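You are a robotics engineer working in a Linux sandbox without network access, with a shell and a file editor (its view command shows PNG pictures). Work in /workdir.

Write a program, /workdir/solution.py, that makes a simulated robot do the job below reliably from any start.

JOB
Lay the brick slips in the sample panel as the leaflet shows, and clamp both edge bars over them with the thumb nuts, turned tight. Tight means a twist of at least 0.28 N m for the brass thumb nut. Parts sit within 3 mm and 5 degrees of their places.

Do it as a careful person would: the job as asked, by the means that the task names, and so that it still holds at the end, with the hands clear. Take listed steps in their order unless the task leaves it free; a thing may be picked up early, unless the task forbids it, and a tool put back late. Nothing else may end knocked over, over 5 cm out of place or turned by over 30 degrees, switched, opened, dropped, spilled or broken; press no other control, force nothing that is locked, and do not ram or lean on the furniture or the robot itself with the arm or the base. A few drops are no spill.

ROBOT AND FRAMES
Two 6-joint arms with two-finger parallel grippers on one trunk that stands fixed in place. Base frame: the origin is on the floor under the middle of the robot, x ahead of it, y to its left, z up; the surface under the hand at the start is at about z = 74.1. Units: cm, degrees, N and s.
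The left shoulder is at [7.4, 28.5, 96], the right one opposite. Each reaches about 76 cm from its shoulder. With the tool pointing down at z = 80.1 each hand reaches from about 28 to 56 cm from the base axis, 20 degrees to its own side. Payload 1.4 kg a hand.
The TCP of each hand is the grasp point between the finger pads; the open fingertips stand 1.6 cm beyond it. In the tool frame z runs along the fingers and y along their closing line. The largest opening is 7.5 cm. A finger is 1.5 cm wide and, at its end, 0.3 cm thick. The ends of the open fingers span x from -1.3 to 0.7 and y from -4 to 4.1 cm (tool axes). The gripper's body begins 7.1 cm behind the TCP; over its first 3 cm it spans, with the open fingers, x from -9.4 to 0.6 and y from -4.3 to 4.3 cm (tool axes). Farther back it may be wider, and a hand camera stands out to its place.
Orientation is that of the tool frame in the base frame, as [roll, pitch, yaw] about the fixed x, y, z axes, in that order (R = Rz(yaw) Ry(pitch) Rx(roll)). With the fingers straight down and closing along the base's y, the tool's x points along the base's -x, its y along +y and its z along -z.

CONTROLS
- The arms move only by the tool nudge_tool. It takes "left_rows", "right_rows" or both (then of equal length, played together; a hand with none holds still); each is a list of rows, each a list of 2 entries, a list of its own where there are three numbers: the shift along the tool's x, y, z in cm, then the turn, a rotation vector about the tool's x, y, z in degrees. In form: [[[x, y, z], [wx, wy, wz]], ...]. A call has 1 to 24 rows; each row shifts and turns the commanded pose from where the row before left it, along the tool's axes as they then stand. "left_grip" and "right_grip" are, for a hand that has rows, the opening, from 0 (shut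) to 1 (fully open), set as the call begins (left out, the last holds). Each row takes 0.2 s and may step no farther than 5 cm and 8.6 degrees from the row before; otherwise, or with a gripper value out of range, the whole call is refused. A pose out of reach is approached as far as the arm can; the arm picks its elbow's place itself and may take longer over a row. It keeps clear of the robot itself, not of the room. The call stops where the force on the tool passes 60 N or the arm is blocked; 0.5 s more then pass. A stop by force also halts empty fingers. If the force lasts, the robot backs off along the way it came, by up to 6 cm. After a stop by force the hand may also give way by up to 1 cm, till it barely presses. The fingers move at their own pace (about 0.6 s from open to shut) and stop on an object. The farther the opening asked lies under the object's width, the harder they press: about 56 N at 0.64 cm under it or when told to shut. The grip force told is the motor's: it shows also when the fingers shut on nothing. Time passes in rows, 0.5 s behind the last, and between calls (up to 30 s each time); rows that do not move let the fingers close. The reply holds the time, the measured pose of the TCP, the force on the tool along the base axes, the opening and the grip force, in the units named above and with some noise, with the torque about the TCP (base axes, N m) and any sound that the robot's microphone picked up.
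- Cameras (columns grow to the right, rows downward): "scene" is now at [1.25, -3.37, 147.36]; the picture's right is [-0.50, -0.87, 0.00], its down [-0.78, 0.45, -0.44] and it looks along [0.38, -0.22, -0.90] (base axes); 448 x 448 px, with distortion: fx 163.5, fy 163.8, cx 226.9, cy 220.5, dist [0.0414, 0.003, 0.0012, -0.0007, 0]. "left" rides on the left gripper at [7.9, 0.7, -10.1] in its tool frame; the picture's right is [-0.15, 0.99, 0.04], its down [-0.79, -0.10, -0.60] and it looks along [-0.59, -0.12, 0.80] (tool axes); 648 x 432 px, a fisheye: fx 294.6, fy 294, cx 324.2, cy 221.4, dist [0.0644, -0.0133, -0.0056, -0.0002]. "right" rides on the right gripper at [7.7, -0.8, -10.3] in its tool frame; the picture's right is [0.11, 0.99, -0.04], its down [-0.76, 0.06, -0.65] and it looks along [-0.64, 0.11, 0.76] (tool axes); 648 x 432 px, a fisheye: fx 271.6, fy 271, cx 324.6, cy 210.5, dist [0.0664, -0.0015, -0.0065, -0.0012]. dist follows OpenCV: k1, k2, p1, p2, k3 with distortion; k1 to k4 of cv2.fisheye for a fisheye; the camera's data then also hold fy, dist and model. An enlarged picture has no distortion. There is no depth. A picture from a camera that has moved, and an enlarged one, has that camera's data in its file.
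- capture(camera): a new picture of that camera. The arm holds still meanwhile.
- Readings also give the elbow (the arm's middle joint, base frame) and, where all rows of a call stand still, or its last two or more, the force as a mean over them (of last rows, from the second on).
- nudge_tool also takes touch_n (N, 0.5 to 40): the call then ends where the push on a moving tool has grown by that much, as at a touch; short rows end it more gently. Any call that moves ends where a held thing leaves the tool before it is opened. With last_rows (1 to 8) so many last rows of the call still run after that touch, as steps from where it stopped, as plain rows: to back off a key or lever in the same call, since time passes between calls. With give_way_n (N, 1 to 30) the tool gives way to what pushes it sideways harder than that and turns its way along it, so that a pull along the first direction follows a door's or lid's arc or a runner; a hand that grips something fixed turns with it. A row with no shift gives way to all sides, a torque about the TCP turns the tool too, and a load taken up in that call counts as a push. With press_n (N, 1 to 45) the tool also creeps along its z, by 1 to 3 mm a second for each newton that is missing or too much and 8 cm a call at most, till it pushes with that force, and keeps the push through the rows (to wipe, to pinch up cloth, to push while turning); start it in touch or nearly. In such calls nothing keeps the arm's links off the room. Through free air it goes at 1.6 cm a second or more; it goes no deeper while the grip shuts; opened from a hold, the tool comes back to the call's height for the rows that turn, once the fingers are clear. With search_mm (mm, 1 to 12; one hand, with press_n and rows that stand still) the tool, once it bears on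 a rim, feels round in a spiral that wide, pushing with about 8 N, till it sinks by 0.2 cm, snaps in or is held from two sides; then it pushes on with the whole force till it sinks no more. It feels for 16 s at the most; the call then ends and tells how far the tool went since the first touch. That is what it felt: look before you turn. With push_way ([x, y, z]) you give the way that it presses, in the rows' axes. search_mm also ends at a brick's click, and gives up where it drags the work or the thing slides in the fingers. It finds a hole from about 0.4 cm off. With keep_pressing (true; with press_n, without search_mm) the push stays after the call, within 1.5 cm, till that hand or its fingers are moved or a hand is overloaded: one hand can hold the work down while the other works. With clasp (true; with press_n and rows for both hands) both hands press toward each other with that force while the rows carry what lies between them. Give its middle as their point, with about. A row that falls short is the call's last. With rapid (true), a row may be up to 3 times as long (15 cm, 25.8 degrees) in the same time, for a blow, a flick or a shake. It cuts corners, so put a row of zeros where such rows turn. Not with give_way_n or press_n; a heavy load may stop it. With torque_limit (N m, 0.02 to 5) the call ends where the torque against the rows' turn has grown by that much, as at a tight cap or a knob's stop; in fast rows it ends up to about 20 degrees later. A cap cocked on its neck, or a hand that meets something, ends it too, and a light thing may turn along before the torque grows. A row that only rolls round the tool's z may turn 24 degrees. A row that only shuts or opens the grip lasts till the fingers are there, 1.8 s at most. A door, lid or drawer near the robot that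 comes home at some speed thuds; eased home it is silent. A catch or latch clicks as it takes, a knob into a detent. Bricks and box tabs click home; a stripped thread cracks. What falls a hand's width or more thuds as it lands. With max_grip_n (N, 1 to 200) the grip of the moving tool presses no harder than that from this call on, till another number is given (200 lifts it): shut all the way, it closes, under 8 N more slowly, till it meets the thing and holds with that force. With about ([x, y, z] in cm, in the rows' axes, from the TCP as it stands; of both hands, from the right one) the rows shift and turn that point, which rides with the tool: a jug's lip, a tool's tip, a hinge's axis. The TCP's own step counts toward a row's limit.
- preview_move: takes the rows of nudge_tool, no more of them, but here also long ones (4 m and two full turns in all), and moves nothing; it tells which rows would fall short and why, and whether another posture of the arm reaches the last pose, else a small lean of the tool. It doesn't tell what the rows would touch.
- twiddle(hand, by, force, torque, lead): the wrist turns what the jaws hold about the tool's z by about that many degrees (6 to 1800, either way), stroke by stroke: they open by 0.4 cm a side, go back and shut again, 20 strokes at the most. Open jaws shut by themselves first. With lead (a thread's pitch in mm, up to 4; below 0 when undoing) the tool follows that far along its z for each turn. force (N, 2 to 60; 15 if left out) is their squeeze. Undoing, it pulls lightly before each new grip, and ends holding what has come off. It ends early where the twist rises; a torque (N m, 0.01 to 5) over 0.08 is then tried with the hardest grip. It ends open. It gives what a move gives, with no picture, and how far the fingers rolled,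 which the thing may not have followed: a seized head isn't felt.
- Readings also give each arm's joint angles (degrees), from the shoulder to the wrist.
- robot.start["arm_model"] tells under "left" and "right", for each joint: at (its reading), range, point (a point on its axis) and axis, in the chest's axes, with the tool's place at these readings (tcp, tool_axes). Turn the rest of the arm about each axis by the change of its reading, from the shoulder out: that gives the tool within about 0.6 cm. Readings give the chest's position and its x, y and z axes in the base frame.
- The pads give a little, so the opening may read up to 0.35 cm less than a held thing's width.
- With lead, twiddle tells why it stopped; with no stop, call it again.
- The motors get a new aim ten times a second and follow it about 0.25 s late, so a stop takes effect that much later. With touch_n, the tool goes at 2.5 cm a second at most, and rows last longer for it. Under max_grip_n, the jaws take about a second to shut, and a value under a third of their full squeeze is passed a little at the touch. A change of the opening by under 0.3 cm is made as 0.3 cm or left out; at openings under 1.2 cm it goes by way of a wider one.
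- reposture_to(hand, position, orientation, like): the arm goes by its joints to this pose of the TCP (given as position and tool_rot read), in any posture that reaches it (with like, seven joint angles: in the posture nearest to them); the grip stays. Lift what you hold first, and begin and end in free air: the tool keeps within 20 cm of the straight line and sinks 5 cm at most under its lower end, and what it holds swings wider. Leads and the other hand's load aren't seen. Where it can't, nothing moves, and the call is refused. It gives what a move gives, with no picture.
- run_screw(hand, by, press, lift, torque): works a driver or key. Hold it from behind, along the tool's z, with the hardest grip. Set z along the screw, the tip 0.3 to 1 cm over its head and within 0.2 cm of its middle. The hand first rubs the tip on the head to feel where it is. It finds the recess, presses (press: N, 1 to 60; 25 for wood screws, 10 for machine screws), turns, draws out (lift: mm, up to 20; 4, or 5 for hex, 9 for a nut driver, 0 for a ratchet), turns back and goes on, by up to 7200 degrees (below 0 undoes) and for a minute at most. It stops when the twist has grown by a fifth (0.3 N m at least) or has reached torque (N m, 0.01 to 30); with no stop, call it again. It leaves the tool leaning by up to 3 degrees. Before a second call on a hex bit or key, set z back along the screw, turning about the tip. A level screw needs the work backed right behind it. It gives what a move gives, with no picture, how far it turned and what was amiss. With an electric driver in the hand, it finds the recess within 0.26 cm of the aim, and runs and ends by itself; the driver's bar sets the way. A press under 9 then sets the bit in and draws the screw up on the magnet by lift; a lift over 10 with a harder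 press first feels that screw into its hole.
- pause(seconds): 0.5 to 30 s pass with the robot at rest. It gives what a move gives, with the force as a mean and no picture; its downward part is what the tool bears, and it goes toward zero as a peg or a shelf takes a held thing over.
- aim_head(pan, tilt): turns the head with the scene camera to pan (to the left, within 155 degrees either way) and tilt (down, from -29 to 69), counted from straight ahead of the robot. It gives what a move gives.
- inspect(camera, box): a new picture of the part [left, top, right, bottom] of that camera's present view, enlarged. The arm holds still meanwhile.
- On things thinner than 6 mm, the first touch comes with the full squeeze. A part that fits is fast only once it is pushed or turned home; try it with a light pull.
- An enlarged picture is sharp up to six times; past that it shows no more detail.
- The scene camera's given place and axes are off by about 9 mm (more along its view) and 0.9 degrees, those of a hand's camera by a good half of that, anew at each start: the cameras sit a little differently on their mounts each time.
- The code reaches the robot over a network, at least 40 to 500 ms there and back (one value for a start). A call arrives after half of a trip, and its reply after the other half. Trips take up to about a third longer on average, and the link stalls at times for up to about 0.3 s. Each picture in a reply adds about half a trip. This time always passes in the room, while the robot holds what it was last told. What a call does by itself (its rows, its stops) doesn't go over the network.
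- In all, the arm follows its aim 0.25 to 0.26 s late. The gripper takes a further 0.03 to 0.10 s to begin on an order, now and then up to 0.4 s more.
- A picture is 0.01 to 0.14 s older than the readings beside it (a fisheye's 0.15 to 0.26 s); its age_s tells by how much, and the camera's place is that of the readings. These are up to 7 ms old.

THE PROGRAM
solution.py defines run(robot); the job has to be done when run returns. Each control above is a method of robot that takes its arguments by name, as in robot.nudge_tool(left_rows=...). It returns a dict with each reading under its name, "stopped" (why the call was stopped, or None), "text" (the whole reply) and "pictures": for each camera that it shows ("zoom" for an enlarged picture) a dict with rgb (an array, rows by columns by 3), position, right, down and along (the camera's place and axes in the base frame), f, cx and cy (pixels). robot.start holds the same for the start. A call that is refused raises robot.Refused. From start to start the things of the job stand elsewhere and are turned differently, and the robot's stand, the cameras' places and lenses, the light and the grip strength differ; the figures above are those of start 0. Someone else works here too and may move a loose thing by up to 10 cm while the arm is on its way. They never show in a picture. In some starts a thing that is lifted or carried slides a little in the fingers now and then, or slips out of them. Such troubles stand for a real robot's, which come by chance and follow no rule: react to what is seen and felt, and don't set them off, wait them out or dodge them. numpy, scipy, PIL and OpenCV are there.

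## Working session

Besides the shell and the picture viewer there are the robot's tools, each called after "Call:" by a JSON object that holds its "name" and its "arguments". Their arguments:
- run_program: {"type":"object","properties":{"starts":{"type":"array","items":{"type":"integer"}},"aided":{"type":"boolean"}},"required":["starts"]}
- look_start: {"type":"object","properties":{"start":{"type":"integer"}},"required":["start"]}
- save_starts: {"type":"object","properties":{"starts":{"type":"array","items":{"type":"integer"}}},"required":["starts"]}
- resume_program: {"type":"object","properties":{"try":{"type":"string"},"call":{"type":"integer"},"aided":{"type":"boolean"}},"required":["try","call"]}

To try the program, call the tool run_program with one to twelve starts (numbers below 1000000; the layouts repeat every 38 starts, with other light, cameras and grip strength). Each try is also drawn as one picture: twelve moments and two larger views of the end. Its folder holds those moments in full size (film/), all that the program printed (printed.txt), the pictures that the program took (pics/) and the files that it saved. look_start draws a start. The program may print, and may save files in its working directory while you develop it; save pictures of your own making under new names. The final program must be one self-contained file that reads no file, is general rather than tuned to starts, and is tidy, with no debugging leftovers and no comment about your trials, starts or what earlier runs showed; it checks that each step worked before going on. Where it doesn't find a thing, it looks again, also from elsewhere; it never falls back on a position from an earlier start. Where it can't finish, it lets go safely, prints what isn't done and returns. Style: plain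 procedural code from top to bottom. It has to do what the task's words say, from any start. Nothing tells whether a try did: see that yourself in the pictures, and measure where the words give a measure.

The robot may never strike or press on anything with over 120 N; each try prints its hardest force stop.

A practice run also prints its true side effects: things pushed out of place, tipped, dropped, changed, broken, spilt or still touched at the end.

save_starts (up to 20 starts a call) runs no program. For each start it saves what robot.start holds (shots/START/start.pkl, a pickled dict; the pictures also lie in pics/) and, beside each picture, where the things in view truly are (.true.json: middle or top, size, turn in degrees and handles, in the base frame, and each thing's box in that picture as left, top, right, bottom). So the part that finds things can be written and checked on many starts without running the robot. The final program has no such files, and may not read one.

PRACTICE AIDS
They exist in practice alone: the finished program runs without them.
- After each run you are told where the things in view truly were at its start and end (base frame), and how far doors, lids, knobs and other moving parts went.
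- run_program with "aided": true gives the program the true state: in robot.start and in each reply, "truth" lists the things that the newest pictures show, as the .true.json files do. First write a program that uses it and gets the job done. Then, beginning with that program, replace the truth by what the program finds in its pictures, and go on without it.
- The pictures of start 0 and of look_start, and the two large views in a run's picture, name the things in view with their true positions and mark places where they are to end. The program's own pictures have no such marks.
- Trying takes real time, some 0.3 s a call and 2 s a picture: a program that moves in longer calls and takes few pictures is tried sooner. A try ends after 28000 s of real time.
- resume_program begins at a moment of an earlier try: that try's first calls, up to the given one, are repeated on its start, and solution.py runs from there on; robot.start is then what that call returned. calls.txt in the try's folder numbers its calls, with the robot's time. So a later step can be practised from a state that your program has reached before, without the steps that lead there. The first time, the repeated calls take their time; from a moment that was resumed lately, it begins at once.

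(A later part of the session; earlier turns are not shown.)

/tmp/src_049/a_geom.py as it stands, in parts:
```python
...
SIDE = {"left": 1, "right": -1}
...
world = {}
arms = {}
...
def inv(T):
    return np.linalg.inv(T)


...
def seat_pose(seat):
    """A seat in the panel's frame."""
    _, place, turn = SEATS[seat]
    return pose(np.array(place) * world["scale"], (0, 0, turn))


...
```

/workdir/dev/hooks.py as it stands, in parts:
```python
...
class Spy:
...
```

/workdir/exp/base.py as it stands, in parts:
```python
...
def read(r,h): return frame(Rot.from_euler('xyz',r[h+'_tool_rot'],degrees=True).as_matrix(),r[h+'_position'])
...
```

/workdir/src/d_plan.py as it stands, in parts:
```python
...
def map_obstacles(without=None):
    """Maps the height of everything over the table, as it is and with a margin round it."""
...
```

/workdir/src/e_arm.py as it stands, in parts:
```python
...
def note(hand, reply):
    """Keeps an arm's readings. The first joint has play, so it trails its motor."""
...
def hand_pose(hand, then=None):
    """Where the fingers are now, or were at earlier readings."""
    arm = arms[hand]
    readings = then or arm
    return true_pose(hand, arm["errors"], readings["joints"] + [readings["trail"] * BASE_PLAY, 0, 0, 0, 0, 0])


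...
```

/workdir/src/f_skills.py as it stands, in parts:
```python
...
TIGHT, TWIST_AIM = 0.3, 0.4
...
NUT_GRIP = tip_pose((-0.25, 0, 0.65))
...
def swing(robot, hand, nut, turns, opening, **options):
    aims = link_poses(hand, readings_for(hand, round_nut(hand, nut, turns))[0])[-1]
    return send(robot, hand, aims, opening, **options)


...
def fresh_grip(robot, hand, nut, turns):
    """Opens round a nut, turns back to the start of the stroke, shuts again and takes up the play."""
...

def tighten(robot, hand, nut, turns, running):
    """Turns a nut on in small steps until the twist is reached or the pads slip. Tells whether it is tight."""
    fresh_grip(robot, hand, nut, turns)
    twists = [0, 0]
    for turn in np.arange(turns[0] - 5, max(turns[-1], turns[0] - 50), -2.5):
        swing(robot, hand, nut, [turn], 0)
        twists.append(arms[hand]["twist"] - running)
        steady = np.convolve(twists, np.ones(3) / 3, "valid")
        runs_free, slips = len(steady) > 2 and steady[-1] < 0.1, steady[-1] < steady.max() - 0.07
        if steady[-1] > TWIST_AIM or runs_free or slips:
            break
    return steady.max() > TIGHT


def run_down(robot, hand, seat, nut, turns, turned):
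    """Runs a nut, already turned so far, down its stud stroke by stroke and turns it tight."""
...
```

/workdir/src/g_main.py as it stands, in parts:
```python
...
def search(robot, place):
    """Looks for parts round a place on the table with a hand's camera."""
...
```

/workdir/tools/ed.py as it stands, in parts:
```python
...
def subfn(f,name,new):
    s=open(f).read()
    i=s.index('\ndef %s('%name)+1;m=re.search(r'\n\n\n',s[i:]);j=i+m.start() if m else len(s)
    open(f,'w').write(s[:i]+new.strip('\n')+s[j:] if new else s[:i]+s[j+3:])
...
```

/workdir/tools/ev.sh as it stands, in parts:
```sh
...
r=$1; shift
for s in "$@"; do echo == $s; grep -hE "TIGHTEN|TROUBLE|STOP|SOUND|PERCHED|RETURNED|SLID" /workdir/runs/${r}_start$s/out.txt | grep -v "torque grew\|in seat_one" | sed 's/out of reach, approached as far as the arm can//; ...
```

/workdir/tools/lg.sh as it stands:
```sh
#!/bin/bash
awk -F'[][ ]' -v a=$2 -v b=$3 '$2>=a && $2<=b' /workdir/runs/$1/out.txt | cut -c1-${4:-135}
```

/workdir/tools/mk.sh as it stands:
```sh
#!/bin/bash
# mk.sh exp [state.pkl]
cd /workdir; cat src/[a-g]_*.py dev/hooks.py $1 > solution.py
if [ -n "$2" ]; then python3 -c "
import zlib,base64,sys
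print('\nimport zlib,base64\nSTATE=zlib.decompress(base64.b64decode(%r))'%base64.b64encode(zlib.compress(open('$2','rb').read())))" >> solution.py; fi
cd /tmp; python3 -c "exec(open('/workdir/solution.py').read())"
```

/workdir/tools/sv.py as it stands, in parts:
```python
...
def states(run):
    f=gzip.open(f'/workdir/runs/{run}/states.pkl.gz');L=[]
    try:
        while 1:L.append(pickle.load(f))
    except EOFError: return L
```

```bash
cd /workdir; tools/lg.sh 054_start101 826 953 170 | grep -v "settle\|move" | sed 's/; the commanded.*//' | cut -c1-130
```

```text
[826 t1361]   swing True 1 165 [-0.04  0.15  0.07  0.51  0.31  0.22] Tz 0.08 2.58 [-7.3, 5.6, 0.8]
[827 t1363]   swing True 1 120 [0.1  0.16 0.13 0.52 0.47 0.55] Tz 0.06 2.58 [-3.7, 2.3, -0.7]
[829 t1367]   swing True 1 168 [ 0.45 -0.24  0.14 -0.08 -0.8   0.17] Tz -0.04 4.28 [5.4, -4.4, -0.9]
[831 t1370]   swing True 1 165 [-0.05  0.14  0.01  0.61  0.27  0.02] Tz 0.05 2.63 [-0.3, 1.4, 0.7]
[832 t1371] STOP nudge_tool stopped in row 5 (left hand): the torque grew by the amount asked
[832 t1371]   swing False 1 120 [ 0.12  0.05  0.04  0.57  0.35 29.01] Tz -0.05 2.62 [4.6, -1.5, 2.8]
[834 t1375]   swing True 1 168 [ 0.37  0.03  0.12 -0.27 -0.63  1.44] Tz -0.05 4.22 [5.4, -2.0, -1.4]
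[835 t1377]   swing True 1 165 [-0.05  0.1   0.04 -0.22  0.26  2.61] Tz 0.27 2.63 [-6.5, 3.6, 0.0]
[836 t1378]   swing True 1 163 [-0.02  0.15  0.05  0.18  0.3   2.33] Tz 0.22 2.62 [-4.7, 2.7, 0.1]
[837 t1378]   swing True 1 160 [-0.05  0.16  0.05  0.03  0.19  2.29] Tz 0.14 2.6 [-4.6, 2.0, 0.7]
[838 t1379]   swing True 1 158 [-0.03  0.18  0.05  0.22  0.17  2.17] Tz 0.11 2.59 [-5.9, 3.7, 0.5]
[838 t1379] TIGHTEN False 6 0.08 0.11
[840 t1383]   swing True 1 168 [ 0.3   0.07  0.17 -0.49 -0.68  1.4 ] Tz -0.07 4.3 [-2.7, 1.3, -0.7]
[841 t1385]   swing True 1 165 [-0.02  0.2   0.11 -0.02  0.2   2.52] Tz 0.33 2.63 [-4.6, 1.9, 1.9]
[842 t1387] STOP nudge_tool stopped in row 5 (left hand): the torque grew by the amount asked
[842 t1387]   swing False 1 120 [ 0.08  0.04  0.15  0.08  0.17 31.45] Tz -0.03 2.57 [4.0, -1.7, 2.7]
[844 t1390]   swing True 1 168 [ 0.28 -0.04  0.19 -0.63 -0.45  0.93] Tz -0.09 4.27 [-1.3, 1.9, -0.6]
[845 t1392]   swing True 1 165 [-0.04  0.07  0.13 -0.27  0.48  2.78] Tz 0.4 2.64 [-10.2, 4.2, -0.5]
[846 t1393]   swing True 1 163 [-0.04  0.04  0.14 -0.13  0.72  2.9 ] Tz 0.32 2.64 [-6.1, 3.2, 0.4]
[847 t1394]   swing True 1 160 [-0.07  0.06  0.12 -0.06  0.54  2.29] Tz 0.27 2.63 [-9.0, 3.0, 0.6]
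[848 t1395]   swing True 1 158 [-0.08  0.06  0.13 -0.11  0.42  2.18] Tz 0.24 2.62 [-6.4, 2.9, 0.1]
[849 t1396]   swing True 1 156 [-0.02  0.13  0.15 -0.1   0.36  1.18] Tz 0.09 2.6 [-2.5, 0.4, 0.9]
[849 t1396] TIGHTEN False 7 0.08 0.09
[851 t1399]   swing True 1 168 [ 0.32  0.06  0.17 -0.6  -0.36  0.94] Tz -0.08 4.3 [8.3, -4.6, -0.9]
[852 t1401]   swing True 1 165 [-0.03  0.13  0.08 -0.01  0.61  2.47] Tz 0.37 2.64 [-10.9, 5.3, 0.4]
[853 t1402] STOP nudge_tool stopped in row 6 (left hand): the torque grew by the amount asked
[853 t1402]   swing False 1 120 [ 0.06  0.04  0.13  0.26  0.5  27.14] Tz -0.08 2.58 [0.3, 0.9, 2.6]
[855 t1406]   swing True 1 168 [ 0.42  0.05  0.11 -0.35 -0.62  0.84] Tz -0.06 4.28 [4.0, -1.3, -1.4]
[857 t1408]   swing True 1 165 [-0.01  0.08  0.16 -0.1  -0.09  2.38] Tz 0.38 2.64 [-1.2, -1.0, 0.3]
[858 t1409]   swing True 1 163 [-0.02  0.08  0.13  0.01  0.16  2.79] Tz 0.42 2.64 [-6.6, 3.3, 0.0]
[859 t1410]   swing True 1 160 [-0.02  0.06  0.13 -0.11  0.46  2.69] Tz 0.34 2.64 [-6.8, 2.9, 0.4]
[860 t1411]   swing True 1 158 [-0.05  0.06  0.15 -0.2   0.24  2.41] Tz 0.3 2.63 [-5.0, 2.1, 0.4]
[861 t1412]   swing True 1 156 [-0.06  0.04  0.18 -0.21  0.2   1.85] Tz 0.22 2.62 [4.5, -3.9, -0.4]
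[862 t1412]   swing True 1 153 [-0.03  0.17  0.09 -0.32 -0.01  1.37] Tz 0.09 2.6 [-10.3, 6.4, -0.2]
[862 t1412] TIGHTEN False 9 0.08 0.09
[864 t1417]   swing True 1 168 [ 0.37  0.1   0.22 -0.64 -0.56  0.73] Tz -0.04 4.3 [8.4, -5.2, -2.1]
[865 t1419]   swing True 1 165 [ 0.03  0.27  0.16 -0.08  0.43  2.94] Tz 0.4 2.64 [-7.7, 3.6, -0.6]
[866 t1421] STOP nudge_tool stopped in row 6 (left hand): the torque grew by the amount asked
[866 t1421]   swing False 1 120 [ 0.13  0.12  0.22  0.01  0.45 25.67] Tz 0.03 2.59 [5.2, -4.0, 2.5]
[868 t1425]   swing True 1 168 [ 0.34  0.08  0.16 -0.37 -0.73  0.54] Tz -0.05 4.3 [1.0, 0.6, -1.0]
[869 t1426]   swing True 1 165 [-0.01  0.22  0.11  0.13  0.36  2.45] Tz 0.44 2.64 [-7.3, 2.9, 1.3]
[870 t1427]   swing True 1 163 [-0.02  0.19  0.1   0.09  0.33  2.45] Tz 0.47 2.64 [-9.9, 6.0, -0.1]
[871 t1428]   swing True 1 160 [-0.03  0.18  0.11  0.19  0.34  2.13] Tz 0.33 2.64 [-7.7, 4.8, -0.3]
[872 t1429]   swing True 1 158 [-0.03  0.16  0.11  0.17  0.29  2.01] Tz 0.27 2.63 [-8.4, 4.2, -0.1]
[873 t1430]   swing True 1 156 [-0.03  0.15  0.1   0.07  0.06  1.6 ] Tz 0.26 2.62 [-9.0, 4.8, 0.1]
[874 t1430]   swing True 1 153 [-0.02  0.16  0.1   0.18  0.06  1.01] Tz 0.09 2.6 [-9.6, 5.3, 0.1]
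[874 t1430] TIGHTEN False 8 0.08 0.09
[876 t1434]   swing True 1 168 [ 0.34  0.02  0.16 -0.25 -0.65  0.45] Tz -0.03 4.3 [9.5, -5.1, -1.9]
[877 t1436]   swing True 1 165 [-0.01  0.13  0.03 -0.02  0.2   2.44] Tz 0.41 2.64 [-7.3, 3.7, 1.0]
[878 t1438] STOP nudge_tool stopped in row 6 (left hand): the torque grew by the amount asked
[878 t1438]   swing False 1 120 [ 0.1   0.08  0.09  0.29  0.13 24.9 ] Tz 0.08 2.59 [5.1, -2.4, 1.4]
[880 t1442]   swing True 1 168 [ 0.31 -0.03  0.17 -0.56 -0.68  0.43] Tz -0.04 4.3 [7.1, -3.7, -1.0]
[881 t1444]   swing True 1 165 [-0.05  0.09  0.12 -0.35  0.19  2.67] Tz 0.38 2.63 [-2.2, 1.1, 0.3]
[882 t1445]   swing True 1 163 [-0.06  0.06  0.12 -0.25  0.34  2.93] Tz 0.42 2.64 [-5.6, 1.4, -0.4]
[883 t1445]   swing True 1 160 [-0.07  0.05  0.1  -0.14  0.37  2.82] Tz 0.36 2.64 [-6.6, 3.0, -0.8]
[884 t1446]   swing True 1 158 [-0.06  0.05  0.12 -0.06  0.28  2.1 ] Tz 0.29 2.64 [-3.2, 1.8, 0.0]
[885 t1447]   swing True 1 156 [-0.1   0.05  0.08 -0.07  0.24  1.55] Tz 0.21 2.62 [-11.6, 7.3, -0.1]
[886 t1448]   swing True 1 153 [-0.09  0.07  0.08  0.01  0.15  0.95] Tz 0.04 2.6 [-8.9, 4.8, 0.3]
[886 t1448] TIGHTEN False 8 0.08 0.04
[888 t1452]   swing True 1 168 [ 0.22  0.05  0.15 -0.5  -0.39  0.54] Tz -0.06 4.3 [-5.0, 3.6, -0.8]
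[889 t1454]   swing True 1 165 [-0.03  0.15  0.11 -0.2   0.35  2.73] Tz 0.39 2.63 [-10.1, 5.1, 0.9]
[890 t1456] STOP nudge_tool stopped in row 6 (left hand): the torque grew by the amount asked
[890 t1456]   swing False 1 120 [ 0.11  0.06  0.13  0.08  0.22 25.16] Tz 0.05 2.59 [3.2, -1.4, 1.5]
[892 t1460]   swing True 1 168 [ 0.35  0.    0.2  -0.42 -0.52  0.24] Tz -0.05 4.3 [8.3, -4.2, -0.7]
[893 t1461]   swing True 1 165 [-0.05  0.13  0.14 -0.15  0.43  2.12] Tz 0.41 2.64 [-6.5, 3.1, 0.6]
[894 t1462]   swing True 1 163 [-0.03  0.12  0.12 -0.11  0.4   2.71] Tz 0.39 2.64 [-6.3, 2.9, 0.2]
[895 t1463]   swing True 1 160 [-0.07  0.07  0.12 -0.25  0.29  2.09] Tz 0.39 2.64 [-6.5, 2.5, -0.1]
[896 t1464]   swing True 1 158 [-0.06  0.09  0.13 -0.06  0.28  2.05] Tz 0.22 2.64 [-6.2, 3.8, -0.1]
[897 t1465]   swing True 1 156 [-0.02  0.07  0.17 -0.06  0.23  1.28] Tz 0.21 2.62 [7.4, -4.7, 1.9]
[898 t1465]   swing True 1 153 [-0.02  0.13  0.14  0.15  0.19  0.84] Tz 0.12 2.6 [-6.7, 3.6, 0.0]
[898 t1465] TIGHTEN False 8 0.08 0.12
[900 t1470]   swing True 1 168 [ 0.26  0.03  0.19 -0.65 -0.67  0.09] Tz -0.07 4.3 [-2.0, 2.3, 0.0]
[901 t1472]   swing True 1 165 [-0.03  0.16  0.18 -0.21  0.25  2.41] Tz 0.37 2.63 [-7.2, 3.9, 0.4]
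[902 t1474] STOP nudge_tool stopped in row 6 (left hand): the torque grew by the amount asked
[902 t1474]   swing False 1 120 [ 0.05 -0.02  0.23 -0.03  0.65 24.9 ] Tz 0.01 2.59 [5.8, -3.7, 1.5]
[904 t1478]   swing True 1 168 [ 0.3   0.06  0.21 -0.53 -0.6   0.14] Tz -0.03 4.3 [6.4, -3.6, -0.6]
[905 t1479]   swing True 1 165 [ 0.02  0.16  0.16 -0.09  0.31  2.27] Tz 0.39 2.64 [-4.0, 1.1, 0.1]
[906 t1480]   swing True 1 163 [ 0.02  0.1   0.18 -0.1   0.39  2.36] Tz 0.44 2.64 [4.5, -1.9, 3.1]
[907 t1481]   swing True 1 160 [-0.02  0.09  0.18 -0.12  0.35  2.14] Tz 0.33 2.64 [3.2, -3.0, -0.1]
[908 t1482]   swing True 1 158 [-0.02  0.08  0.16 -0.01  0.37  1.95] Tz 0.36 2.64 [-1.1, 0.1, 0.4]
[909 t1483]   swing True 1 156 [-0.05  0.11  0.11 -0.15  0.27  1.18] Tz 0.26 2.62 [-10.7, 5.3, 0.3]
[910 t1484]   swing True 1 153 [-0.03  0.12  0.13 -0.09  0.21  1.24] Tz 0.21 2.6 [-5.8, 3.6, 0.5]
[910 t1484] TIGHTEN False 8 0.08 0.21
[912 t1487]   swing True 1 168 [ 0.34  0.04  0.18 -0.54 -0.59  0.34] Tz -0.05 4.3 [8.8, -4.4, -1.0]
[913 t1489]   swing True 1 165 [ 0.    0.18  0.11 -0.21  0.24  2.33] Tz 0.44 2.63 [-6.1, 2.9, 0.9]
[914 t1492]   swing True 1 120 [ 0.25  0.24  0.09  0.14 -0.29  1.25] Tz 0.16 2.59 [-9.5, 6.1, 0.7]
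[916 t1496]   swing True 1 168 [ 0.05 -0.23  0.14 -0.34 -0.63 -0.14] Tz -0.09 4.3 [7.0, -3.5, -1.1]
[917 t1498]   swing True 1 165 [-0.07  0.02  0.05 -0.2   0.24  1.78] Tz 0.41 2.64 [-10.8, 4.5, 0.7]
[918 t1500] STOP nudge_tool stopped in row 7 (left hand): the torque grew by the amount asked
[918 t1500]   swing False 1 120 [ 0.12  0.04  0.11  0.32  0.39 24.29] Tz 0.07 2.59 [4.6, -1.7, 2.8]
[920 t1504]   swing True 1 168 [ 0.34  0.02  0.2  -0.48 -0.82  0.03] Tz -0.05 4.3 [9.0, -4.4, -1.5]
[921 t1506]   swing True 1 165 [-0.03  0.13  0.08 -0.15  0.13  2.46] Tz 0.47 2.63 [-9.8, 5.9, 0.5]
[922 t1506]   swing True 1 163 [-0.05  0.08  0.08 -0.14  0.3   2.52] Tz 0.43 2.64 [-8.4, 3.5, -0.8]
[923 t1507]   swing True 1 160 [-0.06  0.04  0.09 -0.12  0.35  2.13] Tz 0.4 2.64 [-5.6, 3.0, 0.6]
[924 t1508]   swing True 1 158 [-0.06  0.05  0.1  -0.14  0.31  1.88] Tz 0.27 2.64 [-6.3, 3.2, -0.6]
[925 t1509]   swing True 1 156 [-0.05  0.06  0.1  -0.11  0.14  1.4 ] Tz 0.24 2.63 [-3.7, 1.8, 0.0]
[926 t1510]   swing True 1 153 [-0.04  0.09  0.09 -0.04  0.06  0.88] Tz 0.12 2.62 [-5.9, 3.2, -0.9]
[926 t1510] TIGHTEN False 8 0.08 0.12
[928 t1514]   swing True 1 168 [ 0.26  0.01  0.19 -0.68 -0.77  0.03] Tz -0.05 4.31 [7.1, -3.0, -0.6]
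[929 t1515]   swing True 1 165 [-0.05  0.16  0.06 -0.24  0.15  2.33] Tz 0.44 2.63 [-7.4, 4.2, 0.2]
[930 t1518] STOP nudge_tool stopped in row 7 (left hand): the torque grew by the amount asked
[930 t1518]   swing False 1 120 [ 0.11  0.07  0.09  0.04  0.24 23.58] Tz 0.04 2.59 [5.2, -2.2, 1.2]
[932 t1522]   swing True 1 168 [ 0.41  0.05  0.2  -0.56 -0.69  0.32] Tz -0.06 4.3 [4.5, -0.8, -1.0]
[934 t1524]   swing True 1 165 [-0.07 -0.01  0.08 -0.17  0.03  2.18] Tz 0.48 2.64 [-10.0, 5.2, 0.5]
[935 t1525]   swing True 1 163 [-0.05  0.02  0.11 -0.17  0.2   2.38] Tz 0.36 2.64 [-1.6, 0.7, -0.1]
[936 t1526]   swing True 1 160 [-0.05  0.04  0.11 -0.13  0.36  2.38] Tz 0.37 2.64 [-1.9, 0.1, 0.0]
[937 t1527]   swing True 1 158 [-0.05  0.04  0.13 -0.02  0.38  2.09] Tz 0.32 2.64 [0.3, -1.7, 0.3]
[938 t1528]   swing True 1 156 [-0.04  0.07  0.12 -0.02  0.32  1.39] Tz 0.26 2.63 [-1.0, 0.0, 0.3]
[939 t1528]   swing True 1 153 [-0.03  0.12  0.09 -0.08  0.2   0.98] Tz 0.19 2.62 [-8.6, 4.7, -0.5]
[939 t1528] TIGHTEN False 9 0.08 0.19
[941 t1532]   swing True 1 168 [ 0.34  0.08  0.18 -0.42 -0.52  0.28] Tz -0.06 4.31 [7.0, -4.0, -1.1]
[942 t1534]   swing True 1 165 [ 0.02  0.2   0.15 -0.09  0.31  2.35] Tz 0.37 2.63 [-0.2, -0.8, 1.0]
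[943 t1537] STOP nudge_tool stopped in row 7 (left hand): the torque grew by the amount asked
[943 t1537]   swing False 1 120 [ 0.12  0.09  0.15  0.01  0.42 22.64] Tz 0.07 2.6 [4.6, -2.3, 2.6]
[945 t1540]   swing True 1 168 [ 0.32  0.05  0.14 -0.3  -0.44  0.45] Tz -0.03 4.3 [-2.5, 1.8, -0.6]
[946 t1542]   swing True 1 165 [ 0.02  0.16  0.12 -0.15  0.13  2.59] Tz 0.44 2.63 [-0.7, -0.8, 1.0]
[947 t1543]   swing True 1 163 [-0.01  0.14  0.09 -0.02  0.37  2.69] Tz 0.52 2.64 [-8.2, 3.6, -1.2]
[948 t1544]   swing True 1 160 [0.02 0.08 0.12 0.   0.41 2.26] Tz 0.44 2.64 [6.7, -4.4, 1.8]
[949 t1545]   swing True 1 158 [-0.01  0.1   0.06  0.08  0.33  1.92] Tz 0.39 2.64 [-11.6, 5.9, 0.4]
[950 t1546]   swing True 1 156 [0.   0.1  0.09 0.24 0.42 1.54] Tz 0.31 2.63 [-6.0, 2.5, 0.3]
[951 t1546]   swing True 1 153 [-0.05  0.13  0.05  0.14  0.2   1.27] Tz 0.22 2.62 [-10.5, 7.2, -0.2]
[951 t1546] TIGHTEN True 8 0.08 0.22
[953 t1550] SCREWED left 10 318
```

```bash
cd /workdir && ls runs/054_start56; sed -n 790,802p runs/054_start56/calls.txt | cut -c1-400; cat runs/054_start56/printed.txt | tail -20
```

```text
calls.txt
cases.pkl
film
film.png
fits.pkl
nutcases.pkl
out.txt
pics
printed.txt
scene.pkl
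solution.py
states.pkl.gz
790 1480.3 s nudge_tool
791 1482.4 s nudge_tool
792 1484.1 s nudge_tool
793 1485.2 s nudge_tool
794 1486.9 s nudge_tool
795 1487.9 s nudge_tool
796 1488.8 s nudge_tool
797 1489.8 s nudge_tool
798 1490.8 s nudge_tool
799 1491.8 s nudge_tool
800 1493.5 s nudge_tool
801 1495.4 s nudge_tool
802 1501.0 s nudge_tool
The panel is laid and both thumb nuts are tight.
```

```bash
cd /workdir && cat > tools/tw.py <<'E'
import sys,glob,re
for run in sorted(sum([glob.glob('/workdir/runs/%s*'%a) for a in sys.argv[1:]],[])):
    try: L=open(run+'/out.txt').read().splitlines()
    except: continue
    for i,l in enumerate(L):
        if 'TIGHTEN' in l:
            seq=[]
            for m in L[i-1::-1]:
                if 'swing' not in m: break
                z,o=re.search(r'Tz (\S+) (\S+)',m).groups()
                if float(o)>3.3: break
                seq.append(int(round(100*float(z))))
            print(run.split('/')[-1].replace('_start',':'),l.split()[3][0],*seq[::-1])
E
python3 tools/tw.py 04 050 051 054 | grep -v "054:56\|054:101" | cut -c1-110
```

```text
042:32 T 30 42 45 64
042:32 T 42 43 48 58
042:6 T 18 29 38 36 51 46 52
042:6 T 33 34 29 24 25 35 37 43 44 46 65
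042:8 T 29 21 18 21 29 45 42 43 43 52 57
042:8 T 20 28 36 47 42 47 46 59
042:9 T 16 18 11 28 46 49 46 50 68
042:9 T 8 23 30 35 39 50 56
047:10 T 45 41 45 43 44 56
048:0 T 26 34 35 43 37 43 43 49 56 55
048:0 T 34 45 41 45 48 42 49 69
048:1 T 36 41 43 51 60
048:1 T 33 40 46 54 66
048:10 T 41 40 45 51 56
048:10 T 15 35 34 45 43 47 53 55
048:11 T 25 27 41 51 50
048:11 T 24 42 39 48 40 54
048:17 T 39 38 53 57
048:17 T 43 42 46 49 48 56 59
048:3 T 38 44 41 42 54 73
048:3 T 26 41 37 50 52 56
048:4 T 29 44 56 57
048:4 T 45 56 63 61
048:5 T 34 41 30 29 29 32 36 46 62 48
048:5 T 32 35 51 54 53
049:14 T 46 42 43 44 49 56 54
049:14 T 41 43 52 54
049:15 T 18 36 44 44 57
049:15 T 34 30 20 33 35 38 46 45 61
049:18 T 34 59 47 51
049:18 T 34 55 66 54
049:19 T 51 43 49 55 56
049:20 T 34 47 37 42 43 50 57
049:20 T 26 40 39 47 52 43
049:21 T 21 28 41 35 28 30 44 46 48 53
049:21 T 29 33 31 32 37 40 43 50 61
049:22 T 32 44 41 51 54
049:22 T 38 34 42 46 43 52
049:23 T 44 46 58 58
049:23 T 35 57 62 59
049:24 T 29 34 43 57 52
049:24 T 32 42 49 51 59
051:19 T 44 43 50 53
051:19 T 27 34 38 49 56
051:25 T 30 25 23 25 43 47 60
051:25 T 15 17 16 32 37 39 44 60 58
051:27 T 43 37 46 59 64
051:27 T 33 35 43 40 46 50 61
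051:28 T 54 56 62 71
051:28 T 37 44 51 56
051:29 T 20 22 14 20 21 33 35 45 54 52
051:29 T 22 42 43 48 55
051:30 T 19 27 27 47 37 44 54 61
051:30 T 24 18 21 22 24 36 32 48 39 48 64
051:31 T 19 24 34 46 51 61
051:31 T 32 38 63 57
051:35 T 45 38 54 57
051:35 T 29 40 46 51 68
051:36 T 33 37 53 48 56
051:36 T 37 39 47 49 51
051:37 T 32 30 37 43 45 67
051:37 T 34 38 44 42 53 63
054:25 T 23 16 22 31 46 54 51
054:25 T 20 26 42 50 47 55
054:53 T 31 25 27 35 37 40 52 51
054:53 T 39 37 36 31 38 39 48 41 50 55
054:60 T 26 43 53 54
054:60 T 32 33 44 51 61
054:74 T 45 45 47 69
054:74 T 44 49 52 50
```

```bash
cd /workdir && ls -t exp | head -12; for f in $(ls -t exp/*.py | head -4); do echo "--- $f"; cat $f; done; ls tools; cat tools/ed.py
```

```text
peek.py
t18.py
s4.py
s3.py
s2.py
s1.py
x6.py
x5.py
u.py
d1.py
a1.py
x9.py
--- exp/peek.py

def run(robot):
    s=robot.start
    print('\n'.join(l for l in s['text'].split('\n') if l.startswith('left') and 'elbow' not in l)[:700], s['stopped'])
    print([(t['centre'],t['tilt']) for t in s.get('truth') or [] if t['name'] in('brass thumb nut','sample panel')])
--- exp/t18.py

def run(robot):
    print(robot.start['text'][:900])
    r=robot.capture(camera='scene')
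    for d in ([0,0,0],[0,0,0]):
        r=robot.nudge_tool(left_rows=[[d,[0,0,0]]]);print(r['left_position'],r['left_tool_rot'],r['left_joint angles'],r['left_force'],r['left_wrist_torque'])
    print(r['text'])
    for i in range(4):
        r=robot.nudge_tool(left_rows=[[[0,0,1],[0,0,0]]]);print(r['left_position'],r['left_tool_rot'],r['left_joint angles'],r['left_force'],r['left_wrist_torque'])
--- exp/s4.py

def resume(robot):
    w,a=pickle.loads(STATE);world.clear();world.update(w);arms.update(a)
    for h in SIDE: note(h,robot.start);arms[h].setdefault('barred',[])
    map_obstacles()
class Dropped(Exception): pass
_so=screw_on; DROPS=[((12,26),55,8),((0,10),50,8),((-4,4),50,7),((3,0),60,8),((0,30),50,7),((-2,15),40,9)]
def screw_on(robot,hand,seat):
    if not DROPS: return _so(robot,hand,seat)
    (x,y),tilt,z=DROPS.pop(0);p=world['panel'][:3,3]+(x,y*SIDE[hand],z)
    travel(robot,hand,tip_pose(p,to_polar(hand,tip_pose(p))[0],tilt));set_opening(robot,hand,4);set_opening(robot,hand,0);log('DROPPED');raise Dropped()
def step(robot):
    if FAIL: FAIL.pop();raise Trouble('dropped')
    seat_one(robot,'thumb nut')
FAIL=[]
def run(robot):
    resume(robot);robot=Spy(robot);robot.start={'pictures':{'scene':world['lens']}};look_over(robot)
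    while len(open_seats('thumb nut'))>1:
        try: insist(robot,step)
        except Dropped: FAIL.append(1)
        except Trouble: break
--- exp/s3.py

def resume(robot):
    w,a=pickle.loads(STATE);world.clear();world.update(w);arms.update(a)
    for h in SIDE: note(h,robot.start);arms[h].setdefault('barred',[])
    map_obstacles()
def run_down(robot,hand,*a): open_and_leave(robot,hand,3.5)
NUT_ASIDE=[(0.7,0),(0,-.5),(-.35,0)]+NUT_ASIDE
def run(robot):
    resume(robot);robot=Spy(robot)
    advance(robot,'thumb nut')
cases.py
ed.py
ev.sh
final.py
fits.py
fr.py
fz.py
jumps.py
lg.sh
mk.sh
mont.py
nut2.py
nutt.py
replay.py
sc.py
simplan.py
srch.py
st.py
sv.py
svall.py
truth.py
tw.py
v0.py
v1.py
import re
def sub(f,a,b,n=1):
    s=open(f).read();assert a in s,(f,a);open(f,'w').write(s.replace(a,b,n))
def subfn(f,name,new):
    s=open(f).read()
    i=s.index('\ndef %s('%name)+1;m=re.search(r'\n\n\n',s[i:]);j=i+m.start() if m else len(s)
    open(f,'w').write(s[:i]+new.strip('\n')+s[j:] if new else s[:i]+s[j+3:])
A,B,C,D,E,F,G=['/workdir/src/'+n+'.py' for n in 'a_geom b_vision c_survey d_plan e_arm f_skills g_main'.split()]
```

```bash
cd /workdir && cat tools/st.py; cat > exp/w1.py <<'E'

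def resume(robot):
    w,a=pickle.loads(STATE);world.clear();world.update(w);arms.update(a)
    for h in SIDE: note(h,robot.start);arms[h].update(aim=arms[h]['read'])
    map_obstacles()
def run(robot):
    resume(robot);robot=Spy(robot);hand='left'
    arms[hand]['load']={'kind':'thumb nut','pose':inv(NUT_GRIP)}
    nut=world['panel']@seat_pose(10);nut[:3,3]=(hand_pose(hand)@inv(NUT_GRIP))[:3,3]-(0.12,0.05,0.04)
    turns=np.arange(168,119,-6)
    for k in range(2):
        fresh_grip(robot,hand,nut,turns);tw=[]
        for turn in np.arange(163,100,-2.5):
            swing(robot,hand,nut,[turn],0);tw.append((int(100*arms[hand]['twist']),arms[hand]['opening']))
            if np.mean([t[0] for t in tw[-3:]])>58: break
        print(*[t[0] for t in tw]);print(*[t[1] for t in tw])
E
python3 - <<'E'
import gzip,pickle
f=gzip.open('/workdir/runs/054_start101/states.pkl.gz');L=[]
try:
    while 1:L.append(pickle.load(f))
except EOFError:pass
print([l[0] for l in L]);pickle.dump(L[-1][1:],open('/tmp/s101.pkl','wb'))
E
tools/mk.sh exp/w1.py /tmp/s101.pkl
```

```text
import sys,pickle,gzip
run,n=sys.argv[1],int(sys.argv[2]);f=gzip.open(f'/workdir/runs/{run}/states.pkl.gz')
while True:
    k,w,a=pickle.load(f)
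    if k==n: break
p=pickle.load(open('/workdir/shots/%s/start.pkl'%run.split('start')[1],'rb'))['pictures']['scene'];w['lens']=dict(f=p['f'],cy=p['cy'],rgb=p['rgb']*0)
pickle.dump((w,a),open('/tmp/state.pkl','wb'))
[67, 102, 150, 190, 230, 275, 321, 383, 393, 435, 485, 522, 608, 624]
```

Call:
{"name": "resume_program", "arguments": {"try": "054_start101", "call": 832, "aided": true}}

```text
start 101: the program ran to its end; ended at 1398 s after 26 calls; force stops 0; side effects: bp nut0 is still touched; picture: runs/055_start101/film.png
truly, at the start (base frame, cm): sample panel middle [44.7, -20.5, 76.5], turned -93.0 degrees; yellow brick slip middle [38.3, 26.3, 74.9], turned 87.0 degrees; yellow brick slip middle [35.9, -50.3, 74.9], turned 3.0 degrees; red brick slip middle [40.6, 10.3, 74.9], turned -1.0 degrees; red brick slip middle [38.6, -62.7, 74.9], turned 1.0 degrees; brown half slip middle [67.2, 7.6, 74.9], turned 138.0 degrees; brown half slip middle [50.6, 27.6, 74.9], turned 114.0 degrees; brown half slip middle [63.7, -54.5, 74.9], turned -90.0 degrees; brown half slip middle [53.3, -53.2, 74.9], turned -169.0 degrees; edge bar middle [30.1, -5.1, 74.6], turned -2.0 degrees; edge bar middle [28.6, -32.7, 74.6], turned -4.0 degrees; brass thumb nut middle [61.9, -7.6, 74.9], turned 124.0 degrees; brass thumb nut middle [59.3, -26.2, 74.9], turned 140.0 degrees
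truly, at the end (base frame, cm): sample panel middle [44.7, -20.5, 76.5], turned -93.0 degrees; yellow brick slip middle [45.3, -9.8, 76.2], turned 87.0 degrees; yellow brick slip middle [44.3, -31.4, 76.2], turned 87.0 degrees; red brick slip middle [37.6, -20.3, 76.2], turned 87.0 degrees; red brick slip middle [51.8, -20.9, 76.2], turned 87.0 degrees; brown half slip middle [52.6, -4.7, 76.2], turned 88.0 degrees; brown half slip middle [38.4, -4.1, 76.2], turned 88.0 degrees; brown half slip middle [36.8, -36.5, 76.2], turned -93.0 degrees; brown half slip middle [51.0, -37.0, 76.2], turned 87.0 degrees; edge bar middle [43.7, -43.0, 77.5], turned -93.0 degrees; edge bar middle [45.7, 2.0, 77.5], turned 87.0 degrees; brass thumb nut middle [45.7, 2.0, 78.8], turned -17.0 degrees; brass thumb nut middle [43.7, -43.0, 78.8], turned -80.0 degrees; leaflet middle [75.1, -21.9, 88.0], turned -93.0 degrees; fence nut middle [50.3, 42.0, 74.9], turned -127.0 degrees; handle knob middle [63.0, 43.4, 76.8], turned -125.0 degrees
22 12 24 27 40 49 57 57 62
2.62 2.6 2.59 2.57 2.57 2.58 2.58 2.59 2.59
36 30 24 13 18 26 34 52 60 65
2.64 2.64 2.62 2.62 2.59 2.57 2.57 2.58 2.59 2.6
```

```bash
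cd /workdir && python3 - <<'E'
exec(open('tools/ed.py').read())
subfn(F,'tighten','''
def tighten(robot, hand, nut, turns, running):
    """Turns a nut on in small steps until the twist is reached. Pads that slip on its rim bite
    again a little farther on. Tells whether it is tight."""
    fresh_grip(robot, hand, nut, turns)
    twists = [0, 0]
    for turn in np.arange(turns[0] - 5, max(turns[-1], turns[0] - 60), -2.5):
        swing(robot, hand, nut, [turn], 0)
        twists.append(arms[hand]["twist"] - running)
        steady = np.convolve(twists, np.ones(3) / 3, "valid")
        runs_free = len(steady) > 4 and steady.max() < 0.1
        if steady[-1] > TWIST_AIM or runs_free:
            break
    return steady.max() > TIGHT
''')
E
tools/lg.sh 054_start60 372 402 150; echo ...; tools/lg.sh 054_start60 505 552 150
```

```text
[372 t696]   move [-0.03 -0.12 -0.31  0.06  0.16  0.21] lead [ 0.08  0.08 -0.12] [-6.8, 1.8, 0.7]
[373 t696]    fit#263 fit_part 0.48 [-0.    0.    0.   -0.   -0.02 -0.  ]
[373 t696]    fit#264 fit_part 0.48 [-0.    0.    0.   -0.15 -0.01 -0.07]
[373 t696]    fit#265 fit_part 0.56 [ 0.08 -0.01  0.03 -0.3  -0.13 -0.2 ]
[373 t696]    fit#266 fit_panel 0.60 [-0.11 -0.01 -0.06 -0.11 -0.05  0.25]
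[373 t696]   lined 2 [-0.01  0.07  0.37  0.27 -0.03 -0.46] true [0.66 0.12 0.71 1.  ]
[374 t698]   move [ 0.01  0.07 -0.26 -0.02  0.4  -0.04] lead [ 0.09  0.15 -0.39] [-6.9, 2.2, 2.0]
[375 t699]   move [-0.09  0.11 -0.59  0.03  0.2   0.74] lead [-0.01  0.06 -0.98] [0.6, -1.1, 2.8]
[376 t700]   move [-0.08  0.05 -0.93 -0.23  0.08 -0.33] lead [-0.1   0.08 -1.55] [1.9, -2.9, 5.7]
[377 t700]    fit#267 fit_part 0.52 [ 0.    0.   -0.   -0.    0.02 -0.  ]
[377 t700]    fit#268 fit_panel 0.60 [ 0.1   0.07 -0.02  0.17  0.01 -0.12]
[378 t702]   move [ 0.03 -0.02  0.05 -0.   -0.29  0.52] lead [-0.07  0.06 -0.54] [6.1, -3.0, -0.6]
[379 t702]    fit#269 fit_part 0.58 [ 0.    0.    0.   -0.    0.07  0.  ]
[379 t702]    fit#270 fit_panel 0.60 [-0.   -0.05  0.05 -0.07 -0.06 -0.12]
[379 t702]   lined 2 [-0.02  0.04 -0.09 -0.22  0.12 -0.4 ] true [0.66 0.12 0.31 1.  ]
[380 t704]   move [-0.05 -0.02 -0.22 -0.1   0.09  0.14] lead [-0.12  0.03 -0.76] [5.3, -3.1, 2.2]
[381 t705]   move [-0.05 -0.03 -0.55 -0.08  0.23 -0.04] lead [-0.17  0.   -1.15] [0.4, -1.4, 4.1]
[382 t706]   move [-0.05 -0.03 -0.89 -0.08  0.23 -0.05] lead [-0.21 -0.02 -1.49] [-5.6, 2.4, 3.9]
[383 t706]    fit#271 fit_part 0.54 [ 0.    0.   -0.   -0.   -0.08 -0.  ]
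[383 t706]    fit#272 fit_panel 0.59 [ 0.02  0.04 -0.07  0.05 -0.02  0.1 ]
[384 t708]   move [ 0.16 -0.06 -0.1  -0.02 -0.15 -0.39] lead [-0.05 -0.02 -0.7 ] [-6.6, 2.3, -0.8]
[385 t708]    fit#273 fit_part 0.51 [ 0.    0.   -0.    0.   -0.04  0.  ]
[385 t708]    fit#274 fit_part 0.61 [ 0.23  0.01  0.07  0.03 -0.21 -0.12]
[385 t708]    fit#275 fit_panel 0.61 [-0.   -0.07  0.07 -0.14  0.03  0.01]
[386 t710]   move [-0.11  0.06 -0.12  0.22 -0.07 -0.24] lead [-0.17 -0.02 -0.72] [-5.4, 0.5, -0.9]
[387 t711]   move [-0.12  0.05  0.23  0.23  0.25 -0.05] lead [-0.29  0.08 -0.36] [6.0, -1.9, 0.4]
[388 t712]   move [0.05 0.02 0.   0.21 0.02 0.05] lead [-0.23  0.19 -0.36] [8.2, -3.9, -1.1]
[388 t712]   settle True 3 [0.05 0.02 0.02 0.21 0.02 0.05]
[389 t712]    fit#276 fit_part 0.66 [-0.   -0.    0.   -0.   -0.21 -0.  ]
[389 t712]    fit#277 fit_panel 0.60 [-0.01  0.    0.01 -0.02  0.01 -0.  ]
[389 t712]   lined 6 [ 0.04 -0.05 -0.05  0.05 -0.43 -0.06] true [0.47 0.01 0.21 1.  ]
[390 t714]   move [ 0.2  -0.05 -0.24  0.22 -0.28 -0.04] lead [-0.03  0.17 -0.61] [-1.2, 0.7, 1.2]
[391 t715]   move [ 0.01 -0.04 -0.55 -0.17 -0.18 -0.08] lead [-0.02  0.19 -1.15] [-10.9, 4.0, 4.2]
[392 t717]   move [-0.01 -0.03 -0.87 -0.17 -0.19 -0.18] lead [-0.03  0.17 -1.47] [-3.9, 1.2, 5.2]
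[393 t717]    fit#278 fit_part 0.61 [-0.   -0.    0.    0.   -0.05 -0.  ]
[393 t717]    fit#279 fit_panel 0.60 [ 0.03  0.08 -0.07  0.1  -0.03  0.04]
[394 t718]   move [ 0.13 -0.06 -0.02 -0.26 -0.27  0.06] lead [ 0.1   0.1  -0.62] [-3.7, 1.8, 0.3]
[395 t718]    fit#280 fit_part 0.61 [-0.   -0.    0.    0.   -0.01 -0.  ]
[395 t718]    fit#281 fit_panel 0.61 [ 0.   -0.06  0.05 -0.02  0.04 -0.12]
[395 t718]   lined 2 [-0.07 -0.09 -0.02 -0.27  0.18  0.05] true [0.37 0.   0.31 1.  ]
[396 t720]   move [ 0.02 -0.03 -0.28  0.01  0.21  0.35] lead [ 0.12  0.07 -0.86] [5.1, -2.6, 1.9]
[397 t721]   move [ 0.02 -0.05 -0.58 -0.19 -0.02  0.04] lead [ 0.14  0.03 -1.19] [-6.2, 2.6, 2.8]
[398 t723]   move [ 0.01 -0.04 -0.87 -0.19 -0.03 -0.01] lead [ 0.14 -0.06 -1.47] [-3.5, 1.3, 7.0]
[399 t723]    fit#282 fit_part 0.61 [-0.  0.  0.  0. -0. -0.]
[399 t723]    fit#283 fit_panel 0.60 [ 0.01  0.07 -0.07  0.13 -0.09  0.05]
[400 t725]   move [ 0.22 -0.04  1.22 -0.22 -0.78 -0.61] lead [ 0.34 -0.07  0.6 ] [0.2, -0.3, -3.0]
[400 t725] TROUBLE in seat_load the half slip does not go into its place
[400 t725] TROUBLE in seat_one the half slip does not go into its place
[401 t727]   move [-0.07  0.01  0.09  0.    0.08 -0.01] lead [ 0.26 -0.08  0.69] [9.7, -2.8, -2.9]
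[402 t728]   move [-0.02  0.    0.02  0.01  0.07 -0.07] lead [ 0.24 -0.05  0.62] [3.8, -0.2, -3.4]
...
[505 t891]   move [-0.1   0.04 -0.08  0.07  0.25 -0.29] lead [ 0.38 -0.14  0.53] [-7.8, 2.6, -2.0]
[505 t891]   settle False 4 [-0.1   0.04 -0.    0.07  0.25 -0.29]
[506 t891]    fit#338 fit_part 0.66 [ 0.    0.   -0.   -0.   -0.02 -0.01]
[506 t891]    fit#339 fit_panel 0.64 [ 0.   -0.05 -0.05 -0.12 -0.07  0.03]
[507 t893]   move [-0.03 -0.01 -0.08 -0.04 -0.08  0.36] lead [ 0.35 -0.15  0.44] [-7.6, 0.8, -0.8]
[507 t893]   settle True 1 [-0.03 -0.01 -0.13 -0.04 -0.08  0.36]
[508 t893]    fit#340 fit_part 0.65 [-0.   -0.   -0.   -0.   -0.01 -0.  ]
[508 t893]    fit#341 fit_panel 0.65 [-0.02  0.05  0.01  0.05  0.09 -0.08]
[508 t893]   lined 14 [ 0.01 -0.03  0.12 -0.12 -0.06 -0.28] true [-0.07  0.2  -0.01  0.  ]
[509 t895]   move [-0.44  0.11 -0.38  0.22  1.04 -0.22] lead [-0.09 -0.1   0.09] [-0.2, 0.6, -1.2]
[510 t896]   move [-0.31  0.08 -0.61  0.2   0.76  0.  ] lead [-0.41 -0.04 -0.52] [2.4, -0.2, 3.1]
[511 t897]   move [-0.32  0.1  -1.05  0.29  0.76  0.22] lead [-0.73 -0.02 -1.57] [-0.2, -0.4, 7.4]
[512 t897]    fit#342 fit_part 0.68 [ 0.  0. -0. -0.  0. -0.]
[512 t897]    fit#343 fit_panel 0.64 [-0.03 -0.01 -0.05  0.04  0.04  0.06]
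[513 t899]   move [ 0.32 -0.05  0.41 -0.2  -0.97 -0.1 ] lead [-0.29 -0.1  -0.23] [-1.2, -0.7, -1.1]
[514 t899]    fit#344 fit_part 0.58 [ 0.   -0.   -0.   -0.    0.01  0.01]
[514 t899]    fit#345 fit_panel 0.66 [ 0.   -0.06  0.12 -0.2   0.03  0.04]
[515 t901]   move [ 0.3  -0.06  0.47 -0.17 -0.88 -0.  ] lead [ 0.01 -0.13  0.24] [0.1, 0.5, -3.6]
[516 t902]   move [ 0.28 -0.06  0.43 -0.17 -0.78  0.02] lead [ 0.3  -0.14  0.67] [0.3, 0.2, -4.0]
[517 t903]   move [-0.23  0.04 -0.06  0.17  0.7   0.03] lead [ 0.07 -0.17  0.58] [4.9, -0.6, -3.6]
[518 t905]   move [ 0.12 -0.06 -0.06 -0.05 -0.19 -0.06] lead [ 0.18 -0.23  0.5 ] [4.2, -0.7, -2.9]
[518 t905]   settle False 4 [ 0.12 -0.06 -0.11 -0.05 -0.19 -0.06]
[519 t905]    fit#346 fit_part 0.65 [-0.    0.   -0.   -0.   -0.03 -0.  ]
[519 t905]    fit#347 fit_panel 0.65 [ 0.02  0.07 -0.01  0.15 -0.03 -0.06]
[520 t907]   move [-0.14 -0.04 -0.17 -0.06  0.28 -0.21] lead [ 0.07 -0.07  0.34] [5.7, 0.6, -2.2]
[521 t908]   move [ 0.14 -0.05  0.11  0.01 -0.3   0.1 ] lead [ 0.21 -0.13  0.44] [-1.6, 0.8, -0.8]
[522 t909]   move [-0.03  0.06 -0.03  0.03 -0.01 -0.01] lead [ 0.18 -0.07  0.42] [-4.3, 1.3, -1.6]
[522 t909]   settle True 3 [-0.03  0.06 -0.21  0.03 -0.01 -0.01]
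[523 t909]    fit#348 fit_part 0.65 [ 0.    0.   -0.   -0.    0.04 -0.01]
[523 t909]    fit#349 fit_panel 0.64 [-0.01 -0.03 -0.06 -0.   -0.04  0.02]
[523 t909]   lined 11 [ 0.06  0.07  0.27 -0.05  0.02 -0.03] true [-0.08  0.3   0.09  0.  ]
[524 t911]   move [-0.28  0.07 -0.37  0.    0.65  0.07] lead [-0.12 -0.09  0.06] [0.0, -1.0, -0.9]
[525 t912]   move [-0.19  0.09 -0.62  0.1   0.65  0.08] lead [-0.31 -0.08 -0.55] [0.1, -0.9, 3.1]
[526 t914]   move [-0.17  0.11 -1.07  0.2   0.65  0.11] lead [-0.49  0.01 -1.62] [-3.0, 1.4, 7.5]
[527 t914]    fit#350 fit_part 0.64 [ 0.    0.   -0.   -0.   -0.01 -0.  ]
[527 t914]    fit#351 fit_panel 0.66 [ 0.03  0.01 -0.03 -0.02 -0.09  0.02]
[528 t916]   move [ 0.32 -0.02  0.24 -0.02 -0.51 -0.06] lead [-0.17 -0.03 -0.38] [-1.6, -0.4, -0.3]
[529 t916]    fit#352 fit_part 0.59 [ 0.   -0.   -0.    0.   -0.11  0.  ]
[529 t916]    fit#353 fit_panel 0.67 [-0.   -0.05  0.07 -0.13  0.01  0.03]
[530 t918]   move [ 0.23 -0.03  0.67 -0.12 -1.06  0.04] lead [ 0.06 -0.03  0.27] [-2.9, -0.3, -1.4]
[531 t919]   move [ 0.25 -0.06  0.68 -0.22 -0.96  0.06] lead [ 0.31 -0.1   0.95] [1.7, -0.4, -2.9]
[532 t920]   move [-0.23 -0.09  0.01  0.13  0.52 -0.23] lead [ 0.08 -0.2   0.65] [8.6, -2.0, -3.9]
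[533 t921]   move [ 0.04 -0.13  0.02  0.01 -0.07 -0.11] lead [ 0.14 -0.14  0.61] [9.4, -0.9, -3.1]
[533 t921]   settle False 4 [ 0.04 -0.13  0.04  0.01 -0.07 -0.11]
[534 t921]    fit#354 fit_part 0.64 [ 0.   -0.   -0.   -0.    0.05 -0.  ]
[534 t921]    fit#355 fit_panel 0.65 [ 0.01  0.14  0.07  0.31  0.07 -0.03]
[535 t923]   move [ 0.1   0.    0.05 -0.02 -0.14 -0.14] lead [ 0.24 -0.14  0.66] [3.9, -0.2, -2.7]
[536 t924]   move [ 0.05 -0.08  0.04 -0.24 -0.12  0.16] lead [ 0.29 -0.22  0.64] [-0.5, -0.3, -2.3]
[537 t925]   move [-0.12  0.02  0.07 -0.03  0.27  0.16] lead [ 0.18 -0.2   0.68] [-2.5, 0.1, -1.8]
[538 t927]   move [-0.04  0.04 -0.04 -0.02  0.16 -0.14] lead [ 0.14 -0.16  0.56] [-3.3, 0.4, -2.3]
[538 t927]   settle True 4 [-0.04  0.04  0.24 -0.02  0.16 -0.14]
[539 t927]    fit#356 fit_part 0.67 [ 0.    0.   -0.   -0.    0.04 -0.01]
[539 t927]    fit#357 fit_panel 0.64 [-0.06 -0.12 -0.08 -0.18  0.09 -0.  ]
[540 t928]   move [ 0.12  0.04 -0.06  0.04 -0.38  0.43] lead [ 0.23 -0.31  0.48] [0.0, -1.2, -1.8]
[541 t930]   move [-0.11  0.08  0.05  0.09  0.19 -0.25] lead [ 0.11 -0.24  0.55] [3.0, -0.3, -2.1]
[542 t931]   move [0.08 0.   0.02 0.06 0.01 0.25] lead [ 0.19 -0.25  0.56] [4.7, -0.7, -2.6]
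[542 t931]   settle True 3 [0.08 0.   0.17 0.06 0.01 0.25]
[543 t931]    fit#358 fit_part 0.62 [ 0.   -0.   -0.   -0.   -0.01  0.01]
[543 t931]    fit#359 fit_panel 0.66 [ 0.    0.07  0.04  0.09 -0.01 -0.07]
[544 t932]   move [ 0.23 -0.03  0.02 -0.14 -0.28 -0.23] lead [ 0.42 -0.28  0.57] [-4.7, 0.8, -2.1]
[545 t934]   move [-0.08  0.01 -0.18  0.04  0.14  0.26] lead [ 0.34 -0.26  0.4 ] [-5.6, -0.2, -0.9]
[545 t934]   settle True 2 [-0.08  0.01  0.04  0.04  0.14  0.26]
[545 t934]   lined 18 [ 0.01  0.08 -0.04  0.14 -0.03 -0.26] true [-0.18  0.4  -0.11  0.  ]
[546 t935]   move [-0.32  0.04 -0.22  0.09  0.71 -0.34] lead [ 0.02 -0.22  0.19] [-3.1, 0.3, 0.0]
[547 t936]   move [-0.28  0.04 -0.54  0.17  0.72 -0.  ] lead [-0.25 -0.14 -0.35] [1.0, -0.2, 2.0]
[548 t938]   move [-0.28  0.01 -0.99  0.07  0.73  0.05] lead [-0.52 -0.03 -1.34] [0.2, -0.4, 5.4]
[549 t938]    fit#360 fit_part 0.67 [ 0.    0.   -0.   -0.    0.02 -0.  ]
[549 t938]    fit#361 fit_panel 0.65 [-0.01  0.01 -0.09 -0.01  0.01  0.04]
[550 t940]   move [ 0.7  -0.09  1.34 -0.27 -2.28  0.07] lead [ 0.15 -0.17  0.69] [1.6, -0.8, -4.4]
[550 t940] TROUBLE in seat_load the edge bar does not go into its place
[550 t940] TROUBLE in seat_one the edge bar does not go into its place
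[551 t941]   move [ 0.12 -0.02  0.24 -0.01 -0.2   0.06] lead [ 0.26 -0.23  0.84] [6.1, -1.2, -4.7]
[552 t942]   move [-0.   -0.01  0.27 -0.    0.    0.06] lead [ 0.26 -0.21  0.87] [0.8, 0.3, -4.1]
```

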